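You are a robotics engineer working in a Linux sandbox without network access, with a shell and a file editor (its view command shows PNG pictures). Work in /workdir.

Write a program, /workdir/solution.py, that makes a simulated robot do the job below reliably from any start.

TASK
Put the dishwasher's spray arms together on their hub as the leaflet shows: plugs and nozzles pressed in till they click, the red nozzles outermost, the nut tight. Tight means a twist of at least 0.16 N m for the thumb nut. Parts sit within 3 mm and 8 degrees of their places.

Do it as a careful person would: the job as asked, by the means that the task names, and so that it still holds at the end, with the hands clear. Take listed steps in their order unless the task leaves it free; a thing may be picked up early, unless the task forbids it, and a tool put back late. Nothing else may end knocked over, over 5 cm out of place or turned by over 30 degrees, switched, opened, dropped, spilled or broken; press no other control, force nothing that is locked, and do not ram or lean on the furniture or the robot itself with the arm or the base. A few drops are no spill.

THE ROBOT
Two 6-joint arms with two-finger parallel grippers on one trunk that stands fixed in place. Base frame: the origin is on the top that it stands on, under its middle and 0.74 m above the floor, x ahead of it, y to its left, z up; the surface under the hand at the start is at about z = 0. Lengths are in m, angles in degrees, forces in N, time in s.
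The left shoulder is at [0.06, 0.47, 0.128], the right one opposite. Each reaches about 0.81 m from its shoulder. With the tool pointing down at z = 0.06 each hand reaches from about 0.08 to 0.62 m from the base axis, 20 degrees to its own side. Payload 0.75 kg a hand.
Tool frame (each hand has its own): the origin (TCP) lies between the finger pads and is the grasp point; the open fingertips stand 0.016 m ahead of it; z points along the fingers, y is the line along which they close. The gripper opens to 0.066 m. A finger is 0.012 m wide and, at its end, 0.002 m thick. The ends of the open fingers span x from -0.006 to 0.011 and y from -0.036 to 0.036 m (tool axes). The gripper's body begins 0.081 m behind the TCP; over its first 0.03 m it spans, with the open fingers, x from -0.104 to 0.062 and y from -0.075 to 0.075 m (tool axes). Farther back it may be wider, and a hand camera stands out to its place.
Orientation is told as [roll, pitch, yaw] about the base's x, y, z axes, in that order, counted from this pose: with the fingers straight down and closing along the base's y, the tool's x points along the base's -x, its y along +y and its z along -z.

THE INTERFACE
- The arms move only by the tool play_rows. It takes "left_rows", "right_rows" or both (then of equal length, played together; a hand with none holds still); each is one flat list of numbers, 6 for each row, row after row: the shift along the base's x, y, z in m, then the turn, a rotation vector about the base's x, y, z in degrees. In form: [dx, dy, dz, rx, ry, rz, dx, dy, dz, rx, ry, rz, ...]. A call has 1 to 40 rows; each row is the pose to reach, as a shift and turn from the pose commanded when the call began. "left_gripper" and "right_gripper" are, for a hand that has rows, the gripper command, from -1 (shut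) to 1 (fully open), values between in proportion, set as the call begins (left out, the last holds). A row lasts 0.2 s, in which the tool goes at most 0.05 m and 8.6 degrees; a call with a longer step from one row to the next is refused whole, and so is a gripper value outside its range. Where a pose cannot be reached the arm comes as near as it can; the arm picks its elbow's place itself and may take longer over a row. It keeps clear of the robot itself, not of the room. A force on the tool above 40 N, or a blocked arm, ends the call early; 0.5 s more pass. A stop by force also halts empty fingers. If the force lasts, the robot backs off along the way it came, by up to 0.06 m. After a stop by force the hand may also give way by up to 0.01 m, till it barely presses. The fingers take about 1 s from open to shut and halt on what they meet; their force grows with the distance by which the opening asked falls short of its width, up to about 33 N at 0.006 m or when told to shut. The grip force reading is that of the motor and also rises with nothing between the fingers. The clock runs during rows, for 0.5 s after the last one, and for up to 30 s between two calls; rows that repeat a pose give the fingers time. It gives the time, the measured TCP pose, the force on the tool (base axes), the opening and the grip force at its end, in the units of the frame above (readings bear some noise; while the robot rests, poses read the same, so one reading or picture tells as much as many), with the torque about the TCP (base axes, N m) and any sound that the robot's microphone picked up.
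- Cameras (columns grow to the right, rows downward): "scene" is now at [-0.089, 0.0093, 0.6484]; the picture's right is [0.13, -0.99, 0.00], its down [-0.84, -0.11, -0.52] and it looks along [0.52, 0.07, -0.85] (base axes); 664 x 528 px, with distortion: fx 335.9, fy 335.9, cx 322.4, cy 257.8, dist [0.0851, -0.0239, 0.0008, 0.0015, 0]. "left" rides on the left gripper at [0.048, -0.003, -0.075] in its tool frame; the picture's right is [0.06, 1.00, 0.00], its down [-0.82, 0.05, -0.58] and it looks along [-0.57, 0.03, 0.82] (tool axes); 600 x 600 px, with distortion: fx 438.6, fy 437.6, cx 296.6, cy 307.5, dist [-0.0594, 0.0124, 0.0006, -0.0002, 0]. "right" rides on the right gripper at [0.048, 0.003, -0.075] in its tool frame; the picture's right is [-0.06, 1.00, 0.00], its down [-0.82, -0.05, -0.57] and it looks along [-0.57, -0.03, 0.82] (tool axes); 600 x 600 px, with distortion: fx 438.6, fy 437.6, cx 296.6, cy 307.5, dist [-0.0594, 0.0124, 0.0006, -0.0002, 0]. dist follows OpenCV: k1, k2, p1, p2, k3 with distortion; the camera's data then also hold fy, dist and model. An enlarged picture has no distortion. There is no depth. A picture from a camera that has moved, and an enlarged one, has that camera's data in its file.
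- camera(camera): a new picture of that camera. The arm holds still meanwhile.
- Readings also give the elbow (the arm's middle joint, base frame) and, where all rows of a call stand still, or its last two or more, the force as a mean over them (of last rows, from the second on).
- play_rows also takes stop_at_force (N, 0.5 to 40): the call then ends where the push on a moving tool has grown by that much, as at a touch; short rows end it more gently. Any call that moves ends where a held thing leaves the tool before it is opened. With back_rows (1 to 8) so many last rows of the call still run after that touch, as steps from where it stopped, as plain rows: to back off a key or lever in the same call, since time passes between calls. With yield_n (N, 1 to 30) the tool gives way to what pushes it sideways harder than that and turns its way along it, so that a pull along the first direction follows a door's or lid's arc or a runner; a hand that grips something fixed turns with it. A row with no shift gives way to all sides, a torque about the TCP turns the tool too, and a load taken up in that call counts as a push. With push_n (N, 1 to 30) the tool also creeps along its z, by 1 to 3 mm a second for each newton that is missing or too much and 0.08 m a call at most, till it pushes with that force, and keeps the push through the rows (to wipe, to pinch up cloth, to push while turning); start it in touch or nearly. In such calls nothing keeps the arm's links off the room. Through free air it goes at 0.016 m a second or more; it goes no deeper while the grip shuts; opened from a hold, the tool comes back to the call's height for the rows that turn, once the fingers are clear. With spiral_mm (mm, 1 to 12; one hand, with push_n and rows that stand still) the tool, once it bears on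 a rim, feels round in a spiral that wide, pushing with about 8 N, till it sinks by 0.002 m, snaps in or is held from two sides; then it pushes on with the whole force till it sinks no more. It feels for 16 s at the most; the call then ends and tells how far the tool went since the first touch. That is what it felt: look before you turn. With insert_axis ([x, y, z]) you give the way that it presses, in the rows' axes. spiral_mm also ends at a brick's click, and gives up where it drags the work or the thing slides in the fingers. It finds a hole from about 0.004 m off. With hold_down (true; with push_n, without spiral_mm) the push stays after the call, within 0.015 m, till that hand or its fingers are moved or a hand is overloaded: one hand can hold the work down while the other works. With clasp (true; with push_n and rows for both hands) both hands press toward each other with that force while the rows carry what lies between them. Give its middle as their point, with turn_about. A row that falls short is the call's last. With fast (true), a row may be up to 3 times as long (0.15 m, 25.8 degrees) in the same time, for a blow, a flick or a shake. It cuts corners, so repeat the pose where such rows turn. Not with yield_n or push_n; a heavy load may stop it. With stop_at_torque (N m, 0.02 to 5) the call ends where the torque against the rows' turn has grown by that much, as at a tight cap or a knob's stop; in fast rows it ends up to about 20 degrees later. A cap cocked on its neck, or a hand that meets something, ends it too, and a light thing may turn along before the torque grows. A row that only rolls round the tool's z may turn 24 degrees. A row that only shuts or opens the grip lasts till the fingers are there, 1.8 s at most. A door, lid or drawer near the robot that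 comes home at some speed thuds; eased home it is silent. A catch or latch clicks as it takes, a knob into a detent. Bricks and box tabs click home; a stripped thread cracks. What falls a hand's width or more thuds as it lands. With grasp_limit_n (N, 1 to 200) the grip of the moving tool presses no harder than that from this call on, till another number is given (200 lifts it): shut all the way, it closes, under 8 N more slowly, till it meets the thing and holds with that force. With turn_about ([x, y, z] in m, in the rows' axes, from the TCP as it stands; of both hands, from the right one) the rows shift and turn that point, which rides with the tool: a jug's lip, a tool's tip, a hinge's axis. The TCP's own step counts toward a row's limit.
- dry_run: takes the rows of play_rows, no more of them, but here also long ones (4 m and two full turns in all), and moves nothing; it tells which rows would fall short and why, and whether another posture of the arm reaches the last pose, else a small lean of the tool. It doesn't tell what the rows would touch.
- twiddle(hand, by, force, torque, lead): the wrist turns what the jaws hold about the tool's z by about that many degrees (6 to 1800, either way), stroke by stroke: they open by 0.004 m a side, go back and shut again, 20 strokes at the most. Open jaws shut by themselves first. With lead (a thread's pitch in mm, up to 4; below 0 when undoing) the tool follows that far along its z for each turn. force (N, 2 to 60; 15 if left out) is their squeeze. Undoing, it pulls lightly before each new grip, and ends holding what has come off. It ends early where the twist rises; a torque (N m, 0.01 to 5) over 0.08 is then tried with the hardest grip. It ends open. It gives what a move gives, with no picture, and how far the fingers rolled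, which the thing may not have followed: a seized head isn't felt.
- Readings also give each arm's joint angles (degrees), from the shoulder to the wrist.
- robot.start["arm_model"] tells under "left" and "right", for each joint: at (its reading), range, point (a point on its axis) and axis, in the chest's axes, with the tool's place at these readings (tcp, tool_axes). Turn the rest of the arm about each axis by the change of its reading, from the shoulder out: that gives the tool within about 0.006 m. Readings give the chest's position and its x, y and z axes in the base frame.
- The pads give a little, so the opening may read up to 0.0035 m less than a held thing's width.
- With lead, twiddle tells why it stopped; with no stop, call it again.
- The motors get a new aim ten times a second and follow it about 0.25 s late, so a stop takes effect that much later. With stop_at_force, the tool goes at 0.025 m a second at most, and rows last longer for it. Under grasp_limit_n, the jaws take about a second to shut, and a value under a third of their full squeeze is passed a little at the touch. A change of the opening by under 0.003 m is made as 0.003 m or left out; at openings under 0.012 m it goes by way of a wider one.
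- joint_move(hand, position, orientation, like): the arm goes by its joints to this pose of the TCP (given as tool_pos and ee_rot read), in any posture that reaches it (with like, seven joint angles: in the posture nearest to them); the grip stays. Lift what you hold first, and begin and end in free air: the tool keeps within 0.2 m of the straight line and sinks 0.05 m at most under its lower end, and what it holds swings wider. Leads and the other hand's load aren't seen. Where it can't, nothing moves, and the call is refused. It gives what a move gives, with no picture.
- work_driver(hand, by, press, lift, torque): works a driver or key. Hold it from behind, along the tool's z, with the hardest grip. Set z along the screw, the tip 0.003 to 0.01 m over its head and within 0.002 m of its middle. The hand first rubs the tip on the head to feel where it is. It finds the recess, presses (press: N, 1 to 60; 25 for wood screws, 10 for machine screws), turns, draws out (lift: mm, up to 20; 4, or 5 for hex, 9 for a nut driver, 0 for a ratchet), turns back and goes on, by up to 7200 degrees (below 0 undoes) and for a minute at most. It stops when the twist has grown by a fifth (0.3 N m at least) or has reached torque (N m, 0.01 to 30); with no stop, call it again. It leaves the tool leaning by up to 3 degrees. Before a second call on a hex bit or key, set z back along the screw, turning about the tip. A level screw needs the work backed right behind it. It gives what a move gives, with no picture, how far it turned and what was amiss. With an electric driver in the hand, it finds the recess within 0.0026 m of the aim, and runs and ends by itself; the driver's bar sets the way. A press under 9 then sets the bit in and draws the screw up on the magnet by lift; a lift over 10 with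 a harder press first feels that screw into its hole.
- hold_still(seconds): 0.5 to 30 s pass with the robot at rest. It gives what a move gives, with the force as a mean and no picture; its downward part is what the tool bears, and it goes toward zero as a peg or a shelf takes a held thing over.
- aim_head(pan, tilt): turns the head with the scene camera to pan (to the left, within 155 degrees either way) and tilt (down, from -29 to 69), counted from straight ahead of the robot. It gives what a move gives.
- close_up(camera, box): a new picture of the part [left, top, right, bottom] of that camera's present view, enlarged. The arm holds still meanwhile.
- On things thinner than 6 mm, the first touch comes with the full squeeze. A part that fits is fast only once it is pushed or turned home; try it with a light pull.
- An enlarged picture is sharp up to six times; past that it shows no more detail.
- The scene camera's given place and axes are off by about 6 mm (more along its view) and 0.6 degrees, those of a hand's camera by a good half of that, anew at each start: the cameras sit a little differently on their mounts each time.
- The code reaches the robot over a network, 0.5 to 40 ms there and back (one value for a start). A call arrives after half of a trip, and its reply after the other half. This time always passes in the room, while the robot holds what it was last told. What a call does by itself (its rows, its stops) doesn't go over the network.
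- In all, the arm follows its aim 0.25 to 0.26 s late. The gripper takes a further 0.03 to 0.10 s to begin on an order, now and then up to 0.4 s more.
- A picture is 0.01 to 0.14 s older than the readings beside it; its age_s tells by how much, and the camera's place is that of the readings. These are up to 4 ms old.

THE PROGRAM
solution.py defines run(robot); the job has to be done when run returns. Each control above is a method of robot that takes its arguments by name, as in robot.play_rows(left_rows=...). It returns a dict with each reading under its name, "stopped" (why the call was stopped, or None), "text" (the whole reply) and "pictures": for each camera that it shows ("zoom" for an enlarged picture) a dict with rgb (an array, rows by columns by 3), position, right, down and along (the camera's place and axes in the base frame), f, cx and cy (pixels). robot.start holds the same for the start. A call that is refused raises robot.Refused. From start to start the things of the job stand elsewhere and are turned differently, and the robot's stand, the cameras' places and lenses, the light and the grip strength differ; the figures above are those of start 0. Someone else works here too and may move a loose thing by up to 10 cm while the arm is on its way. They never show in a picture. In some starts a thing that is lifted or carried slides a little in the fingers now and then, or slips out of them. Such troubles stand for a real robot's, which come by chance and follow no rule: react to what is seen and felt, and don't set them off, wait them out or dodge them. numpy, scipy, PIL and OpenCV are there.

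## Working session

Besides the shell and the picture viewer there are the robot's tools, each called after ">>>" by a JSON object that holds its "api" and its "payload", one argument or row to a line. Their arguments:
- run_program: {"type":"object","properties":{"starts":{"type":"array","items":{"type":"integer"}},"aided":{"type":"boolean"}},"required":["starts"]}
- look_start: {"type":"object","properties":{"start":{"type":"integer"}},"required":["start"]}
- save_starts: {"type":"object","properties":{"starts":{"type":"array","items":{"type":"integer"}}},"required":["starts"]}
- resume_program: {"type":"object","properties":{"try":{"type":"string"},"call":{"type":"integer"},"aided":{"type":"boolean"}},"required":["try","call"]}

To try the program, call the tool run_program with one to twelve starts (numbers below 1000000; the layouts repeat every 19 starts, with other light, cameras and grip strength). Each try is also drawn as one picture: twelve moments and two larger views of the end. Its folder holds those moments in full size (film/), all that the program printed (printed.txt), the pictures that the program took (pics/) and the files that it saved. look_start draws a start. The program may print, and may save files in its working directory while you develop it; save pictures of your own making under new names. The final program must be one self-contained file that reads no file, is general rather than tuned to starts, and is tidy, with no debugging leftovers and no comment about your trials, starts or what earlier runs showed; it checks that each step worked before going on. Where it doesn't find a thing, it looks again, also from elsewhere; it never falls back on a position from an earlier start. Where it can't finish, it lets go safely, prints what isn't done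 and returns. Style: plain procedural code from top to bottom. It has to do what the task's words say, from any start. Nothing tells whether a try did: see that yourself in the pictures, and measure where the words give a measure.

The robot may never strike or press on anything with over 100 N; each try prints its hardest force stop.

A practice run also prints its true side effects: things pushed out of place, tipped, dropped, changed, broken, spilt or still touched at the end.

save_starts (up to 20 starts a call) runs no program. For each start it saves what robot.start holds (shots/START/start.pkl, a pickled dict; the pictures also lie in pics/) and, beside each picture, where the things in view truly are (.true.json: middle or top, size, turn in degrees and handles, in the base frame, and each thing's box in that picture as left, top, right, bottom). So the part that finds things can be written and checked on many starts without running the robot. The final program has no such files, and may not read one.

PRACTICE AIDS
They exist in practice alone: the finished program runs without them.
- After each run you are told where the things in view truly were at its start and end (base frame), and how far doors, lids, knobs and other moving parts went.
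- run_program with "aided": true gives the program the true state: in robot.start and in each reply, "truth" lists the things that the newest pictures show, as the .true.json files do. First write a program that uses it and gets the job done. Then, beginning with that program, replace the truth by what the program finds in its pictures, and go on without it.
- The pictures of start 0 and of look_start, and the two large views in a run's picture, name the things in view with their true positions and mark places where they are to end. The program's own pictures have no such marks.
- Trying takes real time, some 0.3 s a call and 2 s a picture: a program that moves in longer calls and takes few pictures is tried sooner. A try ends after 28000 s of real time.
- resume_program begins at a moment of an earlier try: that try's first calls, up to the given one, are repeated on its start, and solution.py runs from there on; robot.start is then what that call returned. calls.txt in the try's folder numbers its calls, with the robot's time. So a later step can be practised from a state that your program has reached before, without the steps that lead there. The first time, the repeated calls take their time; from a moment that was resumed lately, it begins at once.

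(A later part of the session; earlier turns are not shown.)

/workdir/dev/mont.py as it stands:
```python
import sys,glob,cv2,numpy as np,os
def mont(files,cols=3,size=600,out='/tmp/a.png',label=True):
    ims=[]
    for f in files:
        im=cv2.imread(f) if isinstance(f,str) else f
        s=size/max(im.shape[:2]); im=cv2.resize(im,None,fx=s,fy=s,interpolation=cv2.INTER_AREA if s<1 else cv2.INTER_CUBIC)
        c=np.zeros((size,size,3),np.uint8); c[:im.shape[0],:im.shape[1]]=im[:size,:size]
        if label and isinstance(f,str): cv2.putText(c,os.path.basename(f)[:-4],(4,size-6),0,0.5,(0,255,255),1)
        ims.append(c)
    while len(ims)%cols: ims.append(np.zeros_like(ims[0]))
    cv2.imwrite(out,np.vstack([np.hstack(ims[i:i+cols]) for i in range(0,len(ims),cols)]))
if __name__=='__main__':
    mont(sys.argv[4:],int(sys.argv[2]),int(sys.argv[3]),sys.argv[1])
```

>>> {"api": "run_program", "payload": {
  "starts": [38,39,40,41,42,43,44,45,46,47,48,49],
  "aided": false
}}

```text
start 38: the program ran to its end; ended at 1255 s after 755 calls; force stops 0; side effects: none; picture: runs/040_start38/film.png
truly, at the start (base frame, m): spray arm hub middle [0.319, 0.113, 0.073], turned -174.0 degrees; bearing ring middle [0.259, 0.286, 0.01], turned -92.0 degrees; wide wash arm middle [0.334, 0.447, 0.019], turned -2.0 degrees; spacer bush middle [0.398, 0.281, 0.015], turned 166.0 degrees; narrow rinse arm middle [0.332, 0.362, 0.016], turned -2.0 degrees; flush plug middle [0.438, -0.138, 0.017], turned -84.0 degrees; flush plug middle [0.446, -0.217, 0.017], turned -84.0 degrees; white nozzle middle [0.254, -0.157, 0.018], turned -84.0 degrees; white nozzle middle [0.263, -0.237, 0.018], turned -84.0 degrees; white nozzle middle [0.36, -0.307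, 0.018], turned -84.0 degrees; white nozzle middle [0.344, -0.148, 0.018], turned -84.0 degrees; red nozzle middle [0.261, -0.368, 0.014], turned -179.0 degrees; red nozzle middle [0.352, -0.227, 0.018], turned -84.0 degrees; thumb nut middle [0.455, -0.297, 0.015], turned -84.0 degrees; nozzle tray middle [0.362, -0.231, 0.007], turned -84.0 degrees; blue t-shirt middle [0.478, -0.506, 0.049], its own corners (two of the hem, then the upper outer ends) [[0.596, -0.51, 0.007], [0.453, -0.521, 0.006], [0.594, -0.442, 0.006], [0.551, -0.57, 0.006]], the middle of its top edge [0.341, -0.484, 0.009], 12% lying open
truly, at the end (base frame, m): spray arm hub middle [0.24, -0.002, 0.073], turned -173.0 degrees; bearing ring middle [0.24, -0.003, 0.055], turned -31.0 degrees; wide wash arm middle [0.24, -0.002, 0.073], turned -18.0 degrees; spacer bush middle [0.239, -0.002, 0.097], turned 129.0 degrees; narrow rinse arm middle [0.24, -0.002, 0.118], turned -15.0 degrees; flush plug middle [0.127, 0.034, 0.082], turned -41.0 degrees; flush plug middle [0.352, -0.038, 0.082], turned -38.0 degrees; white nozzle middle [0.286, -0.014, 0.129], turned -69.0 degrees; white nozzle middle [0.159, 0.019, 0.129], turned -53.0 degrees; white nozzle middle [0.321, -0.024, 0.129], turned -23.0 degrees; white nozzle middle [0.193, 0.01, 0.129], turned -24.0 degrees; red nozzle middle [0.124, 0.029, 0.129], turned -64.0 degrees; red nozzle middle [0.356, -0.033, 0.129], turned -49.0 degrees; thumb nut middle [0.24, -0.002, 0.141], turned -33.0 degrees; blue t-shirt middle [0.478, -0.506, 0.049], its own corners (two of the hem, then the upper outer ends) [[0.596, -0.51, 0.007], [0.453, -0.521, 0.006], [0.594, -0.442, 0.006], [0.551, -0.57, 0.006]], the middle of its top edge [0.341, -0.484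, 0.009], 12% lying open; spray arm tray middle [0.332, 0.372, 0.006], turned -92.0 degrees
Trying again, as the left arm was stopped: stopped in row 5 (left hand): the held thing left the tool; the commanded pose is now the measured one.
Trying again, as the red nozzle could not be lined up.
Trying again, as the narrow arm is not where it was.
The spray arms are put together.

start 39: the program ran to its end; ended at 974 s after 630 calls; force stops 0; side effects: none; picture: runs/040_start39/film.png
truly, at the start (base frame, m): spray arm hub middle [0.335, 0.046, 0.073], turned 170.0 degrees; bearing ring middle [0.285, 0.231, 0.01], turned -90.0 degrees; wide wash arm middle [0.355, 0.394, 0.019], turned 0.0 degrees; spacer bush middle [0.414, 0.234, 0.015], turned 28.0 degrees; narrow rinse arm middle [0.355, 0.309, 0.016], turned 0.0 degrees; flush plug middle [0.452, -0.208, 0.017], turned -93.0 degrees; flush plug middle [0.448, -0.288, 0.017], turned -93.0 degrees; white nozzle middle [0.267, -0.198, 0.018], turned -93.0 degrees; white nozzle middle [0.263, -0.278, 0.018], turned -93.0 degrees; white nozzle middle [0.349, -0.362, 0.018], turned -93.0 degrees; white nozzle middle [0.357, -0.203, 0.018], turned -93.0 degrees; red nozzle middle [0.272, -0.41, 0.014], turned -112.0 degrees; red nozzle middle [0.353, -0.282, 0.018], turned -93.0 degrees; thumb nut middle [0.444, -0.367, 0.015], turned -93.0 degrees; nozzle tray middle [0.363, -0.288, 0.007], turned -93.0 degrees; spray arm tray middle [0.355, 0.319, 0.006], turned -90.0 degrees
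truly, at the end (base frame, m): spray arm hub middle [0.276, -0.039, 0.073], turned 164.0 degrees; bearing ring middle [0.276, -0.039, 0.055], turned 174.0 degrees; wide wash arm middle [0.275, -0.039, 0.073], turned -21.0 degrees; spacer bush middle [0.276, -0.039, 0.097], turned -32.0 degrees; narrow rinse arm middle [0.275, -0.039, 0.118], turned -33.0 degrees; flush plug middle [0.165, 0.003, 0.082], turned -53.0 degrees; flush plug middle [0.386, -0.081, 0.082], turned -52.0 degrees; white nozzle middle [0.346, -0.084, 0.129], turned -93.0 degrees; white nozzle middle [0.235, -0.013, 0.129], turned -79.0 degrees; white nozzle middle [0.205, 0.006, 0.129], turned -49.0 degrees; white nozzle middle [0.316, -0.065, 0.129], turned -140.0 degrees; red nozzle middle [0.377, -0.103, 0.129], turned -93.0 degrees; red nozzle middle [0.174, 0.026, 0.129], turned -67.0 degrees; thumb nut middle [0.276, -0.039, 0.141], turned -46.0 degrees; blue t-shirt middle [0.478, -0.557, 0.049], its own corners (two of the hem, then the upper outer ends) [[0.596, -0.56, 0.007], [0.453, -0.571, 0.006], [0.593, -0.492, 0.006], [0.551, -0.621, 0.006]], the middle of its top edge [0.341, -0.534, 0.009], 12% lying open; laundry basket middle [0.475, -0.554, 0.04], turned -90.0 degrees
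The spray arms are put together.

start 40: the program ran to its end; ended at 965 s after 572 calls; force stops 0; side effects: none; picture: runs/040_start40/film.png
truly, at the start (base frame, m): spray arm hub middle [0.351, 0.028, 0.073], turned -102.0 degrees; bearing ring middle [0.285, 0.231, 0.01], turned -90.0 degrees; wide wash arm middle [0.355, 0.394, 0.019], turned 0.0 degrees; spacer bush middle [0.377, 0.204, 0.015], turned 93.0 degrees; narrow rinse arm middle [0.355, 0.309, 0.016], turned 0.0 degrees; flush plug middle [0.438, -0.199, 0.017], turned -90.0 degrees; flush plug middle [0.438, -0.279, 0.017], turned -90.0 degrees; white nozzle middle [0.253, -0.2, 0.018], turned -90.0 degrees; white nozzle middle [0.253, -0.28, 0.018], turned -90.0 degrees; white nozzle middle [0.344, -0.36, 0.018], turned -90.0 degrees; white nozzle middle [0.343, -0.2, 0.018], turned -90.0 degrees; red nozzle middle [0.249, -0.408, 0.014], turned -105.0 degrees; red nozzle middle [0.343, -0.28, 0.018], turned -90.0 degrees; thumb nut middle [0.439, -0.359, 0.015], turned -90.0 degrees; nozzle tray middle [0.354, -0.285, 0.007], turned -90.0 degrees; blue t-shirt middle [0.478, -0.556, 0.049], its own corners (two of the hem, then the upper outer ends) [[0.596, -0.56, 0.007], [0.453, -0.571, 0.006], [0.594, -0.492, 0.006], [0.552, -0.62, 0.006]], the middle of its top edge [0.341, -0.534, 0.009], 12% lying open
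truly, at the end (base frame, m): spray arm hub middle [0.254, -0.037, 0.073], turned -97.0 degrees; bearing ring middle [0.254, -0.037, 0.055], turned -178.0 degrees; wide wash arm middle [0.254, -0.037, 0.073], turned -28.0 degrees; spacer bush middle [0.254, -0.037, 0.097], turned 95.0 degrees; narrow rinse arm middle [0.254, -0.037, 0.118], turned -34.0 degrees; flush plug middle [0.358, -0.092, 0.082], turned -59.0 degrees; flush plug middle [0.15, 0.019, 0.082], turned -59.0 degrees; white nozzle middle [0.214, -0.01, 0.129], turned -93.0 degrees; white nozzle middle [0.293, -0.064, 0.129], turned -83.0 degrees; white nozzle middle [0.323, -0.084, 0.129], turned -36.0 degrees; white nozzle middle [0.185, 0.011, 0.129], turned -32.0 degrees; red nozzle middle [0.353, -0.104, 0.129], turned -108.0 degrees; red nozzle middle [0.155, 0.031, 0.129], turned -64.0 degrees; thumb nut middle [0.254, -0.037, 0.141], turned -24.0 degrees; blue t-shirt middle [0.478, -0.556, 0.049], its own corners (two of the hem, then the upper outer ends) [[0.596, -0.56, 0.007], [0.453, -0.571, 0.006], [0.594, -0.492, 0.006], [0.552, -0.62, 0.006]], the middle of its top edge [0.341, -0.534, 0.009], 12% lying open; laundry basket middle [0.475, -0.554, 0.04], turned -90.0 degrees
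Trying again, as the ring is not where it was.
The spray arms are put together.

start 41: the program ran to its end; ended at 973 s after 594 calls; force stops 0; side effects: none; picture: runs/040_start41/film.png
truly, at the start (base frame, m): spray arm hub middle [0.392, 0.0, 0.073], turned -109.0 degrees; bearing ring middle [0.275, 0.242, 0.01], turned -91.0 degrees; wide wash arm middle [0.349, 0.403, 0.019], turned -1.0 degrees; spacer bush middle [0.427, 0.146, 0.01], turned 84.0 degrees; narrow rinse arm middle [0.347, 0.318, 0.016], turned -1.0 degrees; flush plug middle [0.482, -0.198, 0.017], turned -90.0 degrees; flush plug middle [0.482, -0.278, 0.017], turned -90.0 degrees; white nozzle middle [0.297, -0.197, 0.018], turned -90.0 degrees; white nozzle middle [0.297, -0.277, 0.018], turned -90.0 degrees; white nozzle middle [0.386, -0.358, 0.018], turned -90.0 degrees; white nozzle middle [0.387, -0.198, 0.018], turned -90.0 degrees; red nozzle middle [0.272, -0.38, 0.014], turned -61.0 degrees; red nozzle middle [0.387, -0.278, 0.018], turned -90.0 degrees; thumb nut middle [0.481, -0.358, 0.015], turned -90.0 degrees; nozzle tray middle [0.397, -0.283, 0.007], turned -90.0 degrees; blue t-shirt middle [0.478, -0.557, 0.049], its own corners (two of the hem, then the upper outer ends) [[0.596, -0.56, 0.007], [0.453, -0.571, 0.006], [0.593, -0.492, 0.006], [0.551, -0.621, 0.006]], the middle of its top edge [0.341, -0.534, 0.009], 12% lying open
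truly, at the end (base frame, m): spray arm hub middle [0.286, -0.031, 0.073], turned -123.0 degrees; bearing ring middle [0.286, -0.032, 0.055], turned -48.0 degrees; wide wash arm middle [0.286, -0.031, 0.073], turned -31.0 degrees; spacer bush middle [0.286, -0.032, 0.097], turned 66.0 degrees; narrow rinse arm middle [0.286, -0.031, 0.118], turned -33.0 degrees; flush plug middle [0.184, 0.029, 0.082], turned -63.0 degrees; flush plug middle [0.387, -0.091, 0.082], turned -61.0 degrees; white nozzle middle [0.326, -0.057, 0.129], turned -94.0 degrees; white nozzle middle [0.215, 0.014, 0.129], turned -78.0 degrees; white nozzle middle [0.357, -0.076, 0.129], turned -33.0 degrees; white nozzle middle [0.245, -0.005, 0.129], turned -33.0 degrees; red nozzle middle [0.387, -0.096, 0.129], turned -107.0 degrees; red nozzle middle [0.184, 0.033, 0.129], turned -63.0 degrees; thumb nut middle [0.286, -0.031, 0.141], turned -40.0 degrees; blue t-shirt middle [0.478, -0.557, 0.049], its own corners (two of the hem, then the upper outer ends) [[0.596, -0.56, 0.007], [0.453, -0.571, 0.006], [0.593, -0.492, 0.006], [0.551, -0.621, 0.006]], the middle of its top edge [0.341, -0.534, 0.009], 12% lying open; laundry basket middle [0.475, -0.554, 0.04], turned -90.0 degrees
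Trying again, as the right arm was stopped: stopped in row 11 (right hand): the held thing left the tool; the commanded pose is now the measured one.
The spray arms are put together.

start 42: the program ran to its end; ended at 911 s after 562 calls; force stops 0; side effects: none; picture: runs/040_start42/film.png
truly, at the start (base frame, m): spray arm hub middle [0.384, -0.026, 0.073], turned -23.0 degrees; bearing ring middle [0.281, 0.188, 0.01], turned -82.0 degrees; wide wash arm middle [0.326, 0.36, 0.019], turned 8.0 degrees; spacer bush middle [0.429, 0.181, 0.015], turned -13.0 degrees; narrow rinse arm middle [0.339, 0.276, 0.016], turned 8.0 degrees; flush plug middle [0.46, -0.242, 0.017], turned -87.0 degrees; flush plug middle [0.464, -0.322, 0.017], turned -87.0 degrees; white nozzle middle [0.276, -0.25, 0.018], turned -87.0 degrees; white nozzle middle [0.279, -0.33, 0.018], turned -87.0 degrees; white nozzle middle [0.373, -0.406, 0.018], turned -87.0 degrees; white nozzle middle [0.365, -0.246, 0.018], turned -87.0 degrees; red nozzle middle [0.173, -0.379, 0.009], turned -116.0 degrees; red nozzle middle [0.369, -0.326, 0.018], turned -87.0 degrees; thumb nut middle [0.468, -0.401, 0.015], turned -87.0 degrees; nozzle tray middle [0.379, -0.331, 0.007], turned -87.0 degrees; spray arm tray middle [0.337, 0.286, 0.006], turned -82.0 degrees
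truly, at the end (base frame, m): spray arm hub middle [0.261, -0.034, 0.073], turned -34.0 degrees; bearing ring middle [0.261, -0.033, 0.055], turned -42.0 degrees; wide wash arm middle [0.261, -0.033, 0.073], turned -21.0 degrees; spacer bush middle [0.261, -0.033, 0.097], turned -18.0 degrees; narrow rinse arm middle [0.26, -0.033, 0.118], turned -34.0 degrees; flush plug middle [0.151, 0.01, 0.082], turned -48.0 degrees; flush plug middle [0.371, -0.076, 0.082], turned -47.0 degrees; white nozzle middle [0.191, 0.014, 0.129], turned -77.0 degrees; white nozzle middle [0.3, -0.06, 0.129], turned -63.0 degrees; white nozzle middle [0.33, -0.08, 0.129], turned -28.0 degrees; white nozzle middle [0.221, -0.006, 0.129], turned -75.0 degrees; red nozzle middle [0.36, -0.101, 0.129], turned -110.0 degrees; red nozzle middle [0.161, 0.034, 0.129], turned -63.0 degrees; thumb nut middle [0.261, -0.034, 0.141], turned -54.0 degrees; blue t-shirt middle [0.478, -0.606, 0.049], its own corners (two of the hem, then the upper outer ends) [[0.596, -0.61, 0.007], [0.453, -0.621, 0.006], [0.594, -0.542, 0.006], [0.552, -0.67, 0.006]], the middle of its top edge [0.341, -0.584, 0.009], 12% lying open; nozzle tray middle [0.379, -0.331, 0.007], turned -87.0 degrees
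The spray arms are put together.

start 43: the program ran to its end; ended at 976 s after 583 calls; force stops 0; side effects: none; picture: runs/040_start43/film.png
truly, at the start (base frame, m): spray arm hub middle [0.352, -0.008, 0.073], turned -134.0 degrees; bearing ring middle [0.27, 0.189, 0.01], turned -85.0 degrees; wide wash arm middle [0.325, 0.357, 0.019], turned 5.0 degrees; spacer bush middle [0.442, 0.231, 0.015], turned -167.0 degrees; narrow rinse arm middle [0.333, 0.273, 0.016], turned 5.0 degrees; flush plug middle [0.483, -0.243, 0.017], turned -91.0 degrees; flush plug middle [0.482, -0.323, 0.017], turned -91.0 degrees; white nozzle middle [0.298, -0.241, 0.018], turned -91.0 degrees; white nozzle middle [0.297, -0.321, 0.018], turned -91.0 degrees; white nozzle middle [0.386, -0.402, 0.018], turned -91.0 degrees; white nozzle middle [0.388, -0.242, 0.018], turned -91.0 degrees; red nozzle middle [0.274, -0.43, 0.014], turned 151.0 degrees; red nozzle middle [0.387, -0.322, 0.018], turned -91.0 degrees; thumb nut middle [0.481, -0.403, 0.015], turned -91.0 degrees; nozzle tray middle [0.397, -0.327, 0.007], turned -91.0 degrees; spray arm tray middle [0.332, 0.283, 0.006], turned -85.0 degrees
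truly, at the end (base frame, m): spray arm hub middle [0.283, -0.033, 0.073], turned -135.0 degrees; bearing ring middle [0.283, -0.033, 0.055], turned -178.0 degrees; wide wash arm middle [0.282, -0.032, 0.073], turned -30.0 degrees; spacer bush middle [0.283, -0.033, 0.097], turned 164.0 degrees; narrow rinse arm middle [0.282, -0.032, 0.118], turned -28.0 degrees; flush plug middle [0.18, 0.027, 0.082], turned -61.0 degrees; flush plug middle [0.385, -0.092, 0.082], turned -60.0 degrees; white nozzle middle [0.356, -0.072, 0.129], turned -74.0 degrees; white nozzle middle [0.24, -0.01, 0.129], turned -60.0 degrees; white nozzle middle [0.208, 0.007, 0.129], turned -27.0 degrees; white nozzle middle [0.325, -0.055, 0.129], turned -75.0 degrees; red nozzle middle [0.388, -0.089, 0.129], turned 59.0 degrees; red nozzle middle [0.177, 0.024, 0.129], turned -61.0 degrees; thumb nut middle [0.283, -0.033, 0.141], turned -36.0 degrees; blue t-shirt middle [0.478, -0.607, 0.049], its own corners (two of the hem, then the upper outer ends) [[0.596, -0.61, 0.007], [0.453, -0.621, 0.006], [0.593, -0.542, 0.006], [0.551, -0.671, 0.006]], the middle of its top edge [0.341, -0.584, 0.009], 12% lying open; nozzle tray middle [0.397, -0.327, 0.007], turned -91.0 degrees
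The spray arms are put together.

start 44: the program ran to its end; ended at 973 s after 587 calls; force stops 0; side effects: none; picture: runs/040_start44/film.png
truly, at the start (base frame, m): spray arm hub middle [0.27, -0.067, 0.073], turned 130.0 degrees; bearing ring middle [0.244, 0.135, 0.01], turned -94.0 degrees; wide wash arm middle [0.324, 0.293, 0.019], turned -4.0 degrees; spacer bush middle [0.438, 0.125, 0.015], turned 120.0 degrees; narrow rinse arm middle [0.319, 0.209, 0.016], turned -4.0 degrees; flush plug middle [0.419, -0.274, 0.017], turned -81.0 degrees; flush plug middle [0.433, -0.353, 0.017], turned -81.0 degrees; white nozzle middle [0.237, -0.305, 0.018], turned -81.0 degrees; white nozzle middle [0.25, -0.383, 0.018], turned -81.0 degrees; white nozzle middle [0.352, -0.448, 0.018], turned -81.0 degrees; white nozzle middle [0.326, -0.29, 0.018], turned -81.0 degrees; red nozzle middle [0.248, -0.508, 0.014], turned -162.0 degrees; red nozzle middle [0.339, -0.369, 0.018], turned -81.0 degrees; thumb nut middle [0.446, -0.432, 0.015], turned -81.0 degrees; nozzle tray middle [0.35, -0.372, 0.007], turned -81.0 degrees; spray arm leaflet middle [0.618, 0.249, 0.133], turned -91.0 degrees
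truly, at the end (base frame, m): spray arm hub middle [0.271, -0.048, 0.073], turned 132.0 degrees; bearing ring middle [0.271, -0.048, 0.055], turned -49.0 degrees; wide wash arm middle [0.27, -0.048, 0.073], turned -31.0 degrees; spacer bush middle [0.27, -0.048, 0.097], turned 113.0 degrees; narrow rinse arm middle [0.27, -0.048, 0.118], turned -25.0 degrees; flush plug middle [0.169, 0.013, 0.082], turned -52.0 degrees; flush plug middle [0.371, -0.109, 0.082], turned -37.0 degrees; white nozzle middle [0.194, -0.013, 0.129], turned -60.0 degrees; white nozzle middle [0.347, -0.083, 0.129], turned -38.0 degrees; white nozzle middle [0.227, -0.028, 0.129], turned -14.0 degrees; white nozzle middle [0.314, -0.068, 0.129], turned -47.0 degrees; red nozzle middle [0.379, -0.098, 0.129], turned -73.0 degrees; red nozzle middle [0.161, 0.002, 0.129], turned -31.0 degrees; thumb nut middle [0.271, -0.048, 0.141], turned -28.0 degrees; nozzle tray middle [0.35, -0.372, 0.007], turned -81.0 degrees; blue t-shirt middle [0.478, -0.657, 0.049], its own corners (two of the hem, then the upper outer ends) [[0.596, -0.66, 0.007], [0.453, -0.671, 0.006], [0.593, -0.592, 0.006], [0.551, -0.721, 0.006]], the middle of its top edge [0.341, -0.634, 0.009], 12% lying open
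The spray arms are put together.

start 45: the program ran to its end; ended at 987 s after 607 calls; force stops 0; side effects: none; picture: runs/040_start45/film.png
truly, at the start (base frame, m): spray arm hub middle [0.403, 0.025, 0.073], turned -40.0 degrees; bearing ring middle [0.274, 0.24, 0.01], turned -91.0 degrees; wide wash arm middle [0.348, 0.401, 0.019], turned -1.0 degrees; spacer bush middle [0.415, 0.257, 0.015], turned -47.0 degrees; narrow rinse arm middle [0.346, 0.316, 0.016], turned -1.0 degrees; flush plug middle [0.42, -0.197, 0.017], turned -90.0 degrees; flush plug middle [0.42, -0.277, 0.017], turned -90.0 degrees; white nozzle middle [0.235, -0.197, 0.018], turned -90.0 degrees; white nozzle middle [0.235, -0.277, 0.018], turned -90.0 degrees; white nozzle middle [0.326, -0.357, 0.018], turned -90.0 degrees; white nozzle middle [0.325, -0.197, 0.018], turned -90.0 degrees; red nozzle middle [0.244, -0.406, 0.014], turned 165.0 degrees; red nozzle middle [0.325, -0.277, 0.018], turned -90.0 degrees; thumb nut middle [0.421, -0.357, 0.015], turned -90.0 degrees; nozzle tray middle [0.335, -0.282, 0.007], turned -90.0 degrees; spray arm tray middle [0.346, 0.326, 0.006], turned -91.0 degrees
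truly, at the end (base frame, m): spray arm hub middle [0.265, -0.049, 0.073], turned -44.0 degrees; bearing ring middle [0.265, -0.049, 0.055], turned -133.0 degrees; wide wash arm middle [0.265, -0.049, 0.073], turned -25.0 degrees; spacer bush middle [0.265, -0.049, 0.097], turned -85.0 degrees; narrow rinse arm middle [0.265, -0.049, 0.118], turned -24.0 degrees; flush plug middle [0.158, 0.001, 0.082], turned -60.0 degrees; flush plug middle [0.371, -0.1, 0.082], turned -56.0 degrees; white nozzle middle [0.309, -0.069, 0.129], turned -86.0 degrees; white nozzle middle [0.221, -0.03, 0.129], turned -68.0 degrees; white nozzle middle [0.188, -0.015, 0.129], turned -41.0 degrees; white nozzle middle [0.341, -0.083, 0.129], turned -12.0 degrees; red nozzle middle [0.374, -0.098, 0.129], turned -109.0 degrees; red nozzle middle [0.155, 0.0, 0.129], turned -56.0 degrees; thumb nut middle [0.265, -0.049, 0.141], turned -27.0 degrees; blue t-shirt middle [0.478, -0.557, 0.049], its own corners (two of the hem, then the upper outer ends) [[0.596, -0.56, 0.007], [0.453, -0.571, 0.006], [0.593, -0.492, 0.006], [0.551, -0.621, 0.006]], the middle of its top edge [0.341, -0.534, 0.009], 12% lying open; laundry basket middle [0.475, -0.554, 0.04], turned -90.0 degrees
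The spray arms are put together.

start 46: the program ran to its end; ended at 1029 s after 644 calls; force stops 0; side effects: none; picture: runs/040_start46/film.png
truly, at the start (base frame, m): spray arm hub middle [0.389, -0.119, 0.073], turned -83.0 degrees; bearing ring middle [0.262, 0.138, 0.01], turned -82.0 degrees; wide wash arm middle [0.308, 0.309, 0.019], turned 8.0 degrees; spacer bush middle [0.447, 0.143, 0.015], turned 73.0 degrees; narrow rinse arm middle [0.32, 0.225, 0.016], turned 8.0 degrees; flush plug middle [0.43, -0.301, 0.017], turned -91.0 degrees; flush plug middle [0.428, -0.381, 0.017], turned -91.0 degrees; white nozzle middle [0.245, -0.297, 0.018], turned -91.0 degrees; white nozzle middle [0.243, -0.377, 0.018], turned -91.0 degrees; white nozzle middle [0.331, -0.459, 0.018], turned -91.0 degrees; white nozzle middle [0.335, -0.299, 0.018], turned -91.0 degrees; red nozzle middle [0.256, -0.485, 0.014], turned -132.0 degrees; red nozzle middle [0.333, -0.379, 0.018], turned -91.0 degrees; thumb nut middle [0.426, -0.461, 0.015], turned -91.0 degrees; spray arm tray middle [0.318, 0.235, 0.006], turned -82.0 degrees; nozzle tray middle [0.343, -0.384, 0.007], turned -91.0 degrees
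truly, at the end (base frame, m): spray arm hub middle [0.282, -0.023, 0.073], turned -81.0 degrees; bearing ring middle [0.281, -0.023, 0.055], turned -97.0 degrees; wide wash arm middle [0.281, -0.023, 0.073], turned 148.0 degrees; spacer bush middle [0.281, -0.023, 0.097], turned 58.0 degrees; narrow rinse arm middle [0.281, -0.023, 0.118], turned -32.0 degrees; flush plug middle [0.181, 0.039, 0.082], turned -49.0 degrees; flush plug middle [0.381, -0.086, 0.082], turned -47.0 degrees; white nozzle middle [0.21, 0.022, 0.129], turned -170.0 degrees; white nozzle middle [0.241, 0.003, 0.129], turned -111.0 degrees; white nozzle middle [0.352, -0.068, 0.13], turned -37.0 degrees; white nozzle middle [0.322, -0.049, 0.129], turned -65.0 degrees; red nozzle middle [0.382, -0.087, 0.129], turned -106.0 degrees; red nozzle middle [0.18, 0.041, 0.129], turned -46.0 degrees; thumb nut middle [0.282, -0.023, 0.141], turned -47.0 degrees; nozzle tray middle [0.343, -0.384, 0.007], turned -91.0 degrees; blue t-shirt middle [0.478, -0.656, 0.049], its own corners (two of the hem, then the upper outer ends) [[0.596, -0.66, 0.007], [0.453, -0.671, 0.006], [0.594, -0.592, 0.006], [0.552, -0.72, 0.006]], the middle of its top edge [0.341, -0.634, 0.009], 12% lying open
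The spray arms are put together.

start 47: the program ran to its end; ended at 1080 s after 661 calls; force stops 0; side effects: none; picture: runs/040_start47/film.png
truly, at the start (base frame, m): spray arm hub middle [0.329, 0.008, 0.073], turned -165.0 degrees; bearing ring middle [0.265, 0.241, 0.01], turned -90.0 degrees; wide wash arm middle [0.335, 0.403, 0.019], turned 0.0 degrees; spacer bush middle [0.468, 0.229, 0.015], turned 98.0 degrees; narrow rinse arm middle [0.335, 0.318, 0.016], turned 0.0 degrees; flush plug middle [0.415, -0.183, 0.017], turned -87.0 degrees; flush plug middle [0.419, -0.262, 0.017], turned -87.0 degrees; white nozzle middle [0.231, -0.191, 0.018], turned -87.0 degrees; white nozzle middle [0.234, -0.271, 0.018], turned -87.0 degrees; white nozzle middle [0.328, -0.347, 0.018], turned -87.0 degrees; white nozzle middle [0.321, -0.187, 0.018], turned -87.0 degrees; red nozzle middle [0.214, -0.349, 0.014], turned -63.0 degrees; red nozzle middle [0.324, -0.267, 0.018], turned -87.0 degrees; thumb nut middle [0.422, -0.342, 0.015], turned -87.0 degrees; nozzle tray middle [0.334, -0.271, 0.007], turned -87.0 degrees; spray arm tray middle [0.335, 0.328, 0.006], turned -90.0 degrees
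truly, at the end (base frame, m): spray arm hub middle [0.282, -0.034, 0.073], turned -163.0 degrees; bearing ring middle [0.282, -0.034, 0.055], turned 151.0 degrees; wide wash arm middle [0.282, -0.033, 0.073], turned -29.0 degrees; spacer bush middle [0.282, -0.034, 0.097], turned 39.0 degrees; narrow rinse arm middle [0.282, -0.033, 0.118], turned -27.0 degrees; flush plug middle [0.179, 0.024, 0.082], turned -71.0 degrees; flush plug middle [0.385, -0.091, 0.082], turned -55.0 degrees; white nozzle middle [0.239, -0.011, 0.129], turned -84.0 degrees; white nozzle middle [0.207, 0.005, 0.129], turned 167.0 degrees; white nozzle middle [0.356, -0.072, 0.129], turned -40.0 degrees; white nozzle middle [0.324, -0.055, 0.129], turned -13.0 degrees; red nozzle middle [0.388, -0.088, 0.129], turned -128.0 degrees; red nozzle middle [0.175, 0.022, 0.129], turned -68.0 degrees; thumb nut middle [0.282, -0.034, 0.141], turned -36.0 degrees; blue t-shirt middle [0.478, -0.556, 0.049], its own corners (two of the hem, then the upper outer ends) [[0.596, -0.56, 0.007], [0.453, -0.571, 0.006], [0.594, -0.492, 0.006], [0.552, -0.62, 0.006]], the middle of its top edge [0.341, -0.534, 0.009], 12% lying open; laundry basket middle [0.475, -0.554, 0.04], turned -90.0 degrees
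Trying again, as the ring is not where it was.
The spray arms are put together.

start 48: the program ran to its end; ended at 924 s after 558 calls; force stops 0; side effects: none; picture: runs/040_start48/film.png
truly, at the start (base frame, m): spray arm hub middle [0.296, -0.095, 0.073], turned -74.0 degrees; bearing ring middle [0.231, 0.139, 0.01], turned -90.0 degrees; wide wash arm middle [0.301, 0.302, 0.019], turned 0.0 degrees; spacer bush middle [0.429, 0.126, 0.015], turned -85.0 degrees; narrow rinse arm middle [0.301, 0.217, 0.016], turned 0.0 degrees; flush plug middle [0.456, -0.295, 0.017], turned -88.0 degrees; flush plug middle [0.459, -0.375, 0.017], turned -88.0 degrees; white nozzle middle [0.271, -0.303, 0.018], turned -88.0 degrees; white nozzle middle [0.274, -0.383, 0.018], turned -88.0 degrees; white nozzle middle [0.368, -0.459, 0.018], turned -88.0 degrees; white nozzle middle [0.361, -0.299, 0.018], turned -88.0 degrees; red nozzle middle [0.239, -0.503, 0.014], turned -84.0 degrees; red nozzle middle [0.364, -0.379, 0.018], turned -88.0 degrees; thumb nut middle [0.463, -0.455, 0.015], turned -88.0 degrees; spray arm leaflet middle [0.598, 0.247, 0.133], turned -84.0 degrees; spray arm tray middle [0.301, 0.227, 0.006], turned -90.0 degrees
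truly, at the end (base frame, m): spray arm hub middle [0.248, -0.061, 0.073], turned -73.0 degrees; bearing ring middle [0.248, -0.061, 0.055], turned -163.0 degrees; wide wash arm middle [0.248, -0.061, 0.073], turned 152.0 degrees; spacer bush middle [0.248, -0.061, 0.097], turned -88.0 degrees; narrow rinse arm middle [0.248, -0.06, 0.118], turned -28.0 degrees; flush plug middle [0.144, -0.005, 0.082], turned -42.0 degrees; flush plug middle [0.352, -0.116, 0.082], turned -39.0 degrees; white nozzle middle [0.206, -0.038, 0.129], turned -70.0 degrees; white nozzle middle [0.174, -0.021, 0.129], turned -58.0 degrees; white nozzle middle [0.29, -0.083, 0.129], turned -25.0 degrees; white nozzle middle [0.322, -0.1, 0.129], turned -59.0 degrees; red nozzle middle [0.353, -0.117, 0.129], turned -113.0 degrees; red nozzle middle [0.142, -0.004, 0.129], turned -25.0 degrees; thumb nut middle [0.248, -0.061, 0.141], turned -34.0 degrees; nozzle tray middle [0.374, -0.384, 0.007], turned -88.0 degrees; blue t-shirt middle [0.478, -0.656, 0.049], its own corners (two of the hem, then the upper outer ends) [[0.596, -0.66, 0.007], [0.453, -0.671, 0.006], [0.594, -0.592, 0.006], [0.552, -0.72, 0.006]], the middle of its top edge [0.341, -0.634, 0.009], 12% lying open
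Trying again, as the hub is not where it was.
The spray arms are put together.

start 49: the program ran to its end; ended at 982 s after 591 calls; force stops 0; side effects: none; picture: runs/040_start49/film.png
truly, at the start (base frame, m): spray arm hub middle [0.393, -0.054, 0.073], turned -106.0 degrees; bearing ring middle [0.25, 0.125, 0.01], turned -89.0 degrees; wide wash arm middle [0.316, 0.29, 0.019], turned 1.0 degrees; spacer bush middle [0.382, 0.109, 0.015], turned -151.0 degrees; narrow rinse arm middle [0.318, 0.205, 0.016], turned 1.0 degrees; flush plug middle [0.445, -0.295, 0.017], turned -90.0 degrees; flush plug middle [0.445, -0.375, 0.017], turned -90.0 degrees; white nozzle middle [0.26, -0.294, 0.018], turned -90.0 degrees; white nozzle middle [0.26, -0.374, 0.018], turned -90.0 degrees; white nozzle middle [0.35, -0.454, 0.018], turned -90.0 degrees; white nozzle middle [0.35, -0.294, 0.018], turned -90.0 degrees; red nozzle middle [0.265, -0.498, 0.014], turned 59.0 degrees; red nozzle middle [0.35, -0.374, 0.018], turned -90.0 degrees; thumb nut middle [0.445, -0.455, 0.015], turned -90.0 degrees; nozzle tray middle [0.36, -0.379, 0.007], turned -90.0 degrees; spray arm tray middle [0.318, 0.215, 0.006], turned -89.0 degrees
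truly, at the end (base frame, m): spray arm hub middle [0.271, -0.029, 0.073], turned -104.0 degrees; bearing ring middle [0.271, -0.029, 0.055], turned -44.0 degrees; wide wash arm middle [0.271, -0.029, 0.073], turned 150.0 degrees; spacer bush middle [0.271, -0.029, 0.097], turned -180.0 degrees; narrow rinse arm middle [0.271, -0.029, 0.118], turned -28.0 degrees; flush plug middle [0.373, -0.088, 0.082], turned -42.0 degrees; flush plug middle [0.169, 0.03, 0.082], turned -45.0 degrees; white nozzle middle [0.313, -0.051, 0.129], turned -62.0 degrees; white nozzle middle [0.228, -0.006, 0.129], turned -89.0 degrees; white nozzle middle [0.197, 0.011, 0.129], turned -28.0 degrees; white nozzle middle [0.345, -0.068, 0.129], turned -58.0 degrees; red nozzle middle [0.377, -0.085, 0.129], turned -121.0 degrees; red nozzle middle [0.165, 0.028, 0.129], turned -43.0 degrees; thumb nut middle [0.271, -0.029, 0.141], turned -39.0 degrees; nozzle tray middle [0.36, -0.379, 0.007], turned -90.0 degrees; blue t-shirt middle [0.478, -0.657, 0.049], its own corners (two of the hem, then the upper outer ends) [[0.596, -0.66, 0.007], [0.453, -0.671, 0.006], [0.593, -0.592, 0.006], [0.551, -0.721, 0.006]], the middle of its top edge [0.341, -0.634, 0.009], 12% lying open
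Trying again, as the hub is not where it was.
Trying again, as the left arm was stopped: stopped in row 5 (left hand): the held thing left the tool; the commanded pose is now the measured one.
The spray arms are put together.
```

```bash
cd /workdir; mkdir -p bak/040; cp solution.py src/*.py bak/040/; ls runs/040_start38 | head; ls runs/040_start38/pics | wc -l; for s in 38 41 49; do echo "== $s"; grep -n -i -B4 -A2 "left the tool" runs/040_start$s/calls.txt | cut -c1-220; done; head -5 runs/040_start38/calls.txt | cut -c1-200
```

```text
calls.txt
film
film.png
pics
printed.txt
solution.py
324
== 38
== 41
== 49
1 1.2 s aim_head
2 2.0 s joint_move
3 6.1 s play_rows
4 6.9 s joint_move
5 9.9 s play_rows
```

View /workdir/runs/040_start38/film.png

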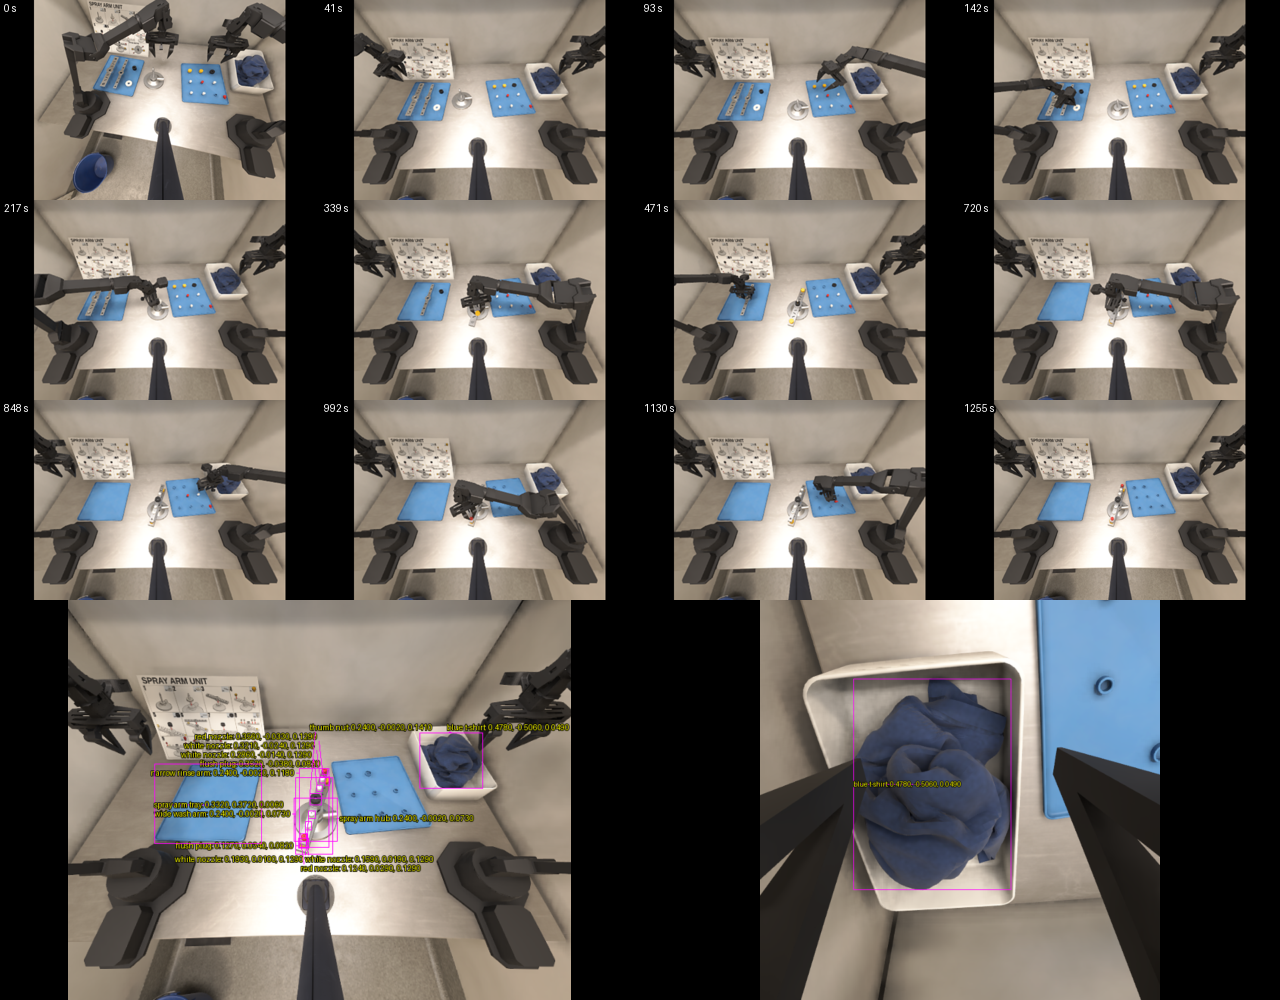

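```bash
cd /workdir; ls runs/040_start38/pics | sed -n '1,6p'; ls runs/040_start38/film | head -20; for s in 38 41 49; do echo "== $s: $(grep -n -E 'joint_move|STOP|stop' runs/040_start$s/calls.txt | tr '\n' ';' | cut -c1-400)"; done; ls runs | head -5; ls *.png dev/*.png 2>/dev/null | head -20
```

```text
000_left.json
000_left.png
000_right.json
000_right.png
000_scene.json
000_scene.png
00_0s.png
01_41s.png
02_93s.png
03_142s.png
04_217s.png
05_339s.png
06_471s.png
07_720s.png
08_848s.png
09_992s.png
10_1130s.png
11_1255s.png
== 38: 2:2 2.0 s joint_move;4:4 6.9 s joint_move;74:74 143.8 s joint_move;
== 41: 2:2 1.9 s joint_move;4:4 6.8 s joint_move;36:36 66.8 s joint_move;
== 49: 2:2 1.9 s joint_move;4:4 4.6 s joint_move;107:107 195.8 s joint_move;
002_start6
003_start6
004_start6
005_start6
006_start1
```

```bash
cd /workdir; sed -n 64,84p runs/040_start38/calls.txt | tr '\n' ';'; echo; sed -n 26,40p runs/040_start41/calls.txt | tr '\n' ';'; echo; ls runs/040_start38/pics | grep png | tr '\n' ' ' | cut -c1-2600
```

```text
64 127.1 s play_rows;65 132.6 s play_rows;66 132.6 s camera;67 134.6 s play_rows;68 134.6 s camera;69 136.4 s play_rows;70 138.6 s play_rows;71 140.2 s play_rows;72 142.1 s play_rows;73 143.1 s play_rows;74 143.8 s joint_move;75 149.6 s play_rows;76 149.6 s camera;77 149.7 s close_up;78 149.7 s close_up;79 149.7 s close_up;80 149.8 s close_up;81 166.2 s play_rows;82 166.2 s camera;83 168.8 s play_rows;84 169.9 s play_rows;
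26 45.4 s camera;27 49.8 s play_rows;28 49.8 s camera;29 55.0 s play_rows;30 55.0 s camera;31 57.6 s play_rows;32 58.7 s play_rows;33 61.8 s play_rows;34 65.1 s play_rows;35 66.0 s play_rows;36 66.8 s joint_move;37 72.1 s play_rows;38 72.1 s camera;39 72.1 s close_up;40 72.1 s close_up;
000_left.png 000_right.png 000_scene.png 007_scene.png 008_zoom.png 009_zoom.png 010_zoom.png 011_zoom.png 014_left.png 016_left.png 019_left.png 021_left.png 024_left.png 026_left.png 029_left.png 031_left.png 034_left.png 037_left.png 055_left.png 059_right.png 062_right.png 064_right.png 067_right.png 069_right.png 072_right.png 074_right.png 077_right.png 079_right.png 083_left.png 086_left.png 095_scene.png 096_zoom.png 097_zoom.png 098_zoom.png 099_zoom.png 102_right.png 108_right.png 112_left.png 115_left.png 117_left.png 124_left.png 129_left.png 133_left.png 142_left.png 144_left.png 146_left.png 155_left.png 168_left.png 171_left.png 174_left.png 183_left.png 187_left.png 195_left.png 199_right.png 201_right.png 208_right.png 214_right.png 217_right.png 227_right.png 229_right.png 231_right.png 238_right.png 244_right.png 248_right.png 257_right.png 261_left.png 263_left.png 269_left.png 274_left.png 278_left.png 285_left.png 287_left.png 289_left.png 296_left.png 303_left.png 307_left.png 313_left.png 316_right.png 318_right.png 325_right.png 332_right.png 335_right.png 340_right.png 344_right.png 359_right.png 372_right.png 381_right.png 393_right.png 402_right.png 437_right.png 467_right.png 469_right.png 471_right.png 477_right.png 480_right.png 484_right.png 493_right.png 495_right.png 497_right.png 503_right.png 508_right.png 511_right.png 523_right.png 534_right.png 537_right.png 539_right.png 545_right.png 550_right.png 553_right.png 564_right.png 567_right.png 569_right.png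 576_right.png 579_right.png 582_right.png 592_right.png 594_right.png 597_right.png 604_right.png 612_right.png 619_right.png 629_right.png 640_right.png 651_right.png 662_right.png 674_right.png 676_scene.png 677_zoom.png 678_zoom.png 679_zoom.png 680_zoom.png 682_right.png 687_right.png 690_right.png 693_right.png 703_scene.png 704_zoom.png 705_zoom.png 706_zoom.png 707_zoom.png 709_right.png 711_right.png 713_right.png 715_right.png 719_right.png 721_right.png 734_right.png 736_right.png 742_right.png 746_right.png 749_right.png 754_right.png 772_right.png 774_right.png 776_right.png 783_right.png 786_right.png 789_right.png 792_right.png 796_right.png 799_right.png 808_right.png 
```

```bash
cd /workdir; ls runs/040_start41/pics | grep -E "zoom.png" | tr '\n' ' '; echo; ls runs/040_start49/pics | grep -E "(zoom|scene).png" | tr '\n' ' '; python3 - <<'EOF'
import sys,cv2,glob
sys.path.append('/workdir/dev')
from mont import mont
z=lambda s,k: sorted(glob.glob(f'runs/040_start{s}/pics/*_zoom.png'))[k]
fs=['runs/040_start38/pics/096_zoom.png','runs/040_start38/pics/674_right.png','runs/040_start38/pics/693_right.png',z(41,5),z(49,-4),'runs/040_start38/pics/662_right.png']
ims=[]
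for f in fs:
    im=cv2.imread(f); cv2.putText(im,f[9:],(4,20),0,0.6,(0,255,255),1); ims.append(im)
mont(ims,3,560)
EOF
```

```text
008_zoom.png 009_zoom.png 010_zoom.png 011_zoom.png 048_zoom.png 049_zoom.png 050_zoom.png 051_zoom.png 
000_scene.png 007_scene.png 008_zoom.png 009_zoom.png 010_zoom.png 011_zoom.png 039_scene.png 040_zoom.png 041_zoom.png 042_zoom.png 043_zoom.png 132_scene.png 133_zoom.png 134_zoom.png 135_zoom.png 136_zoom.png 
```

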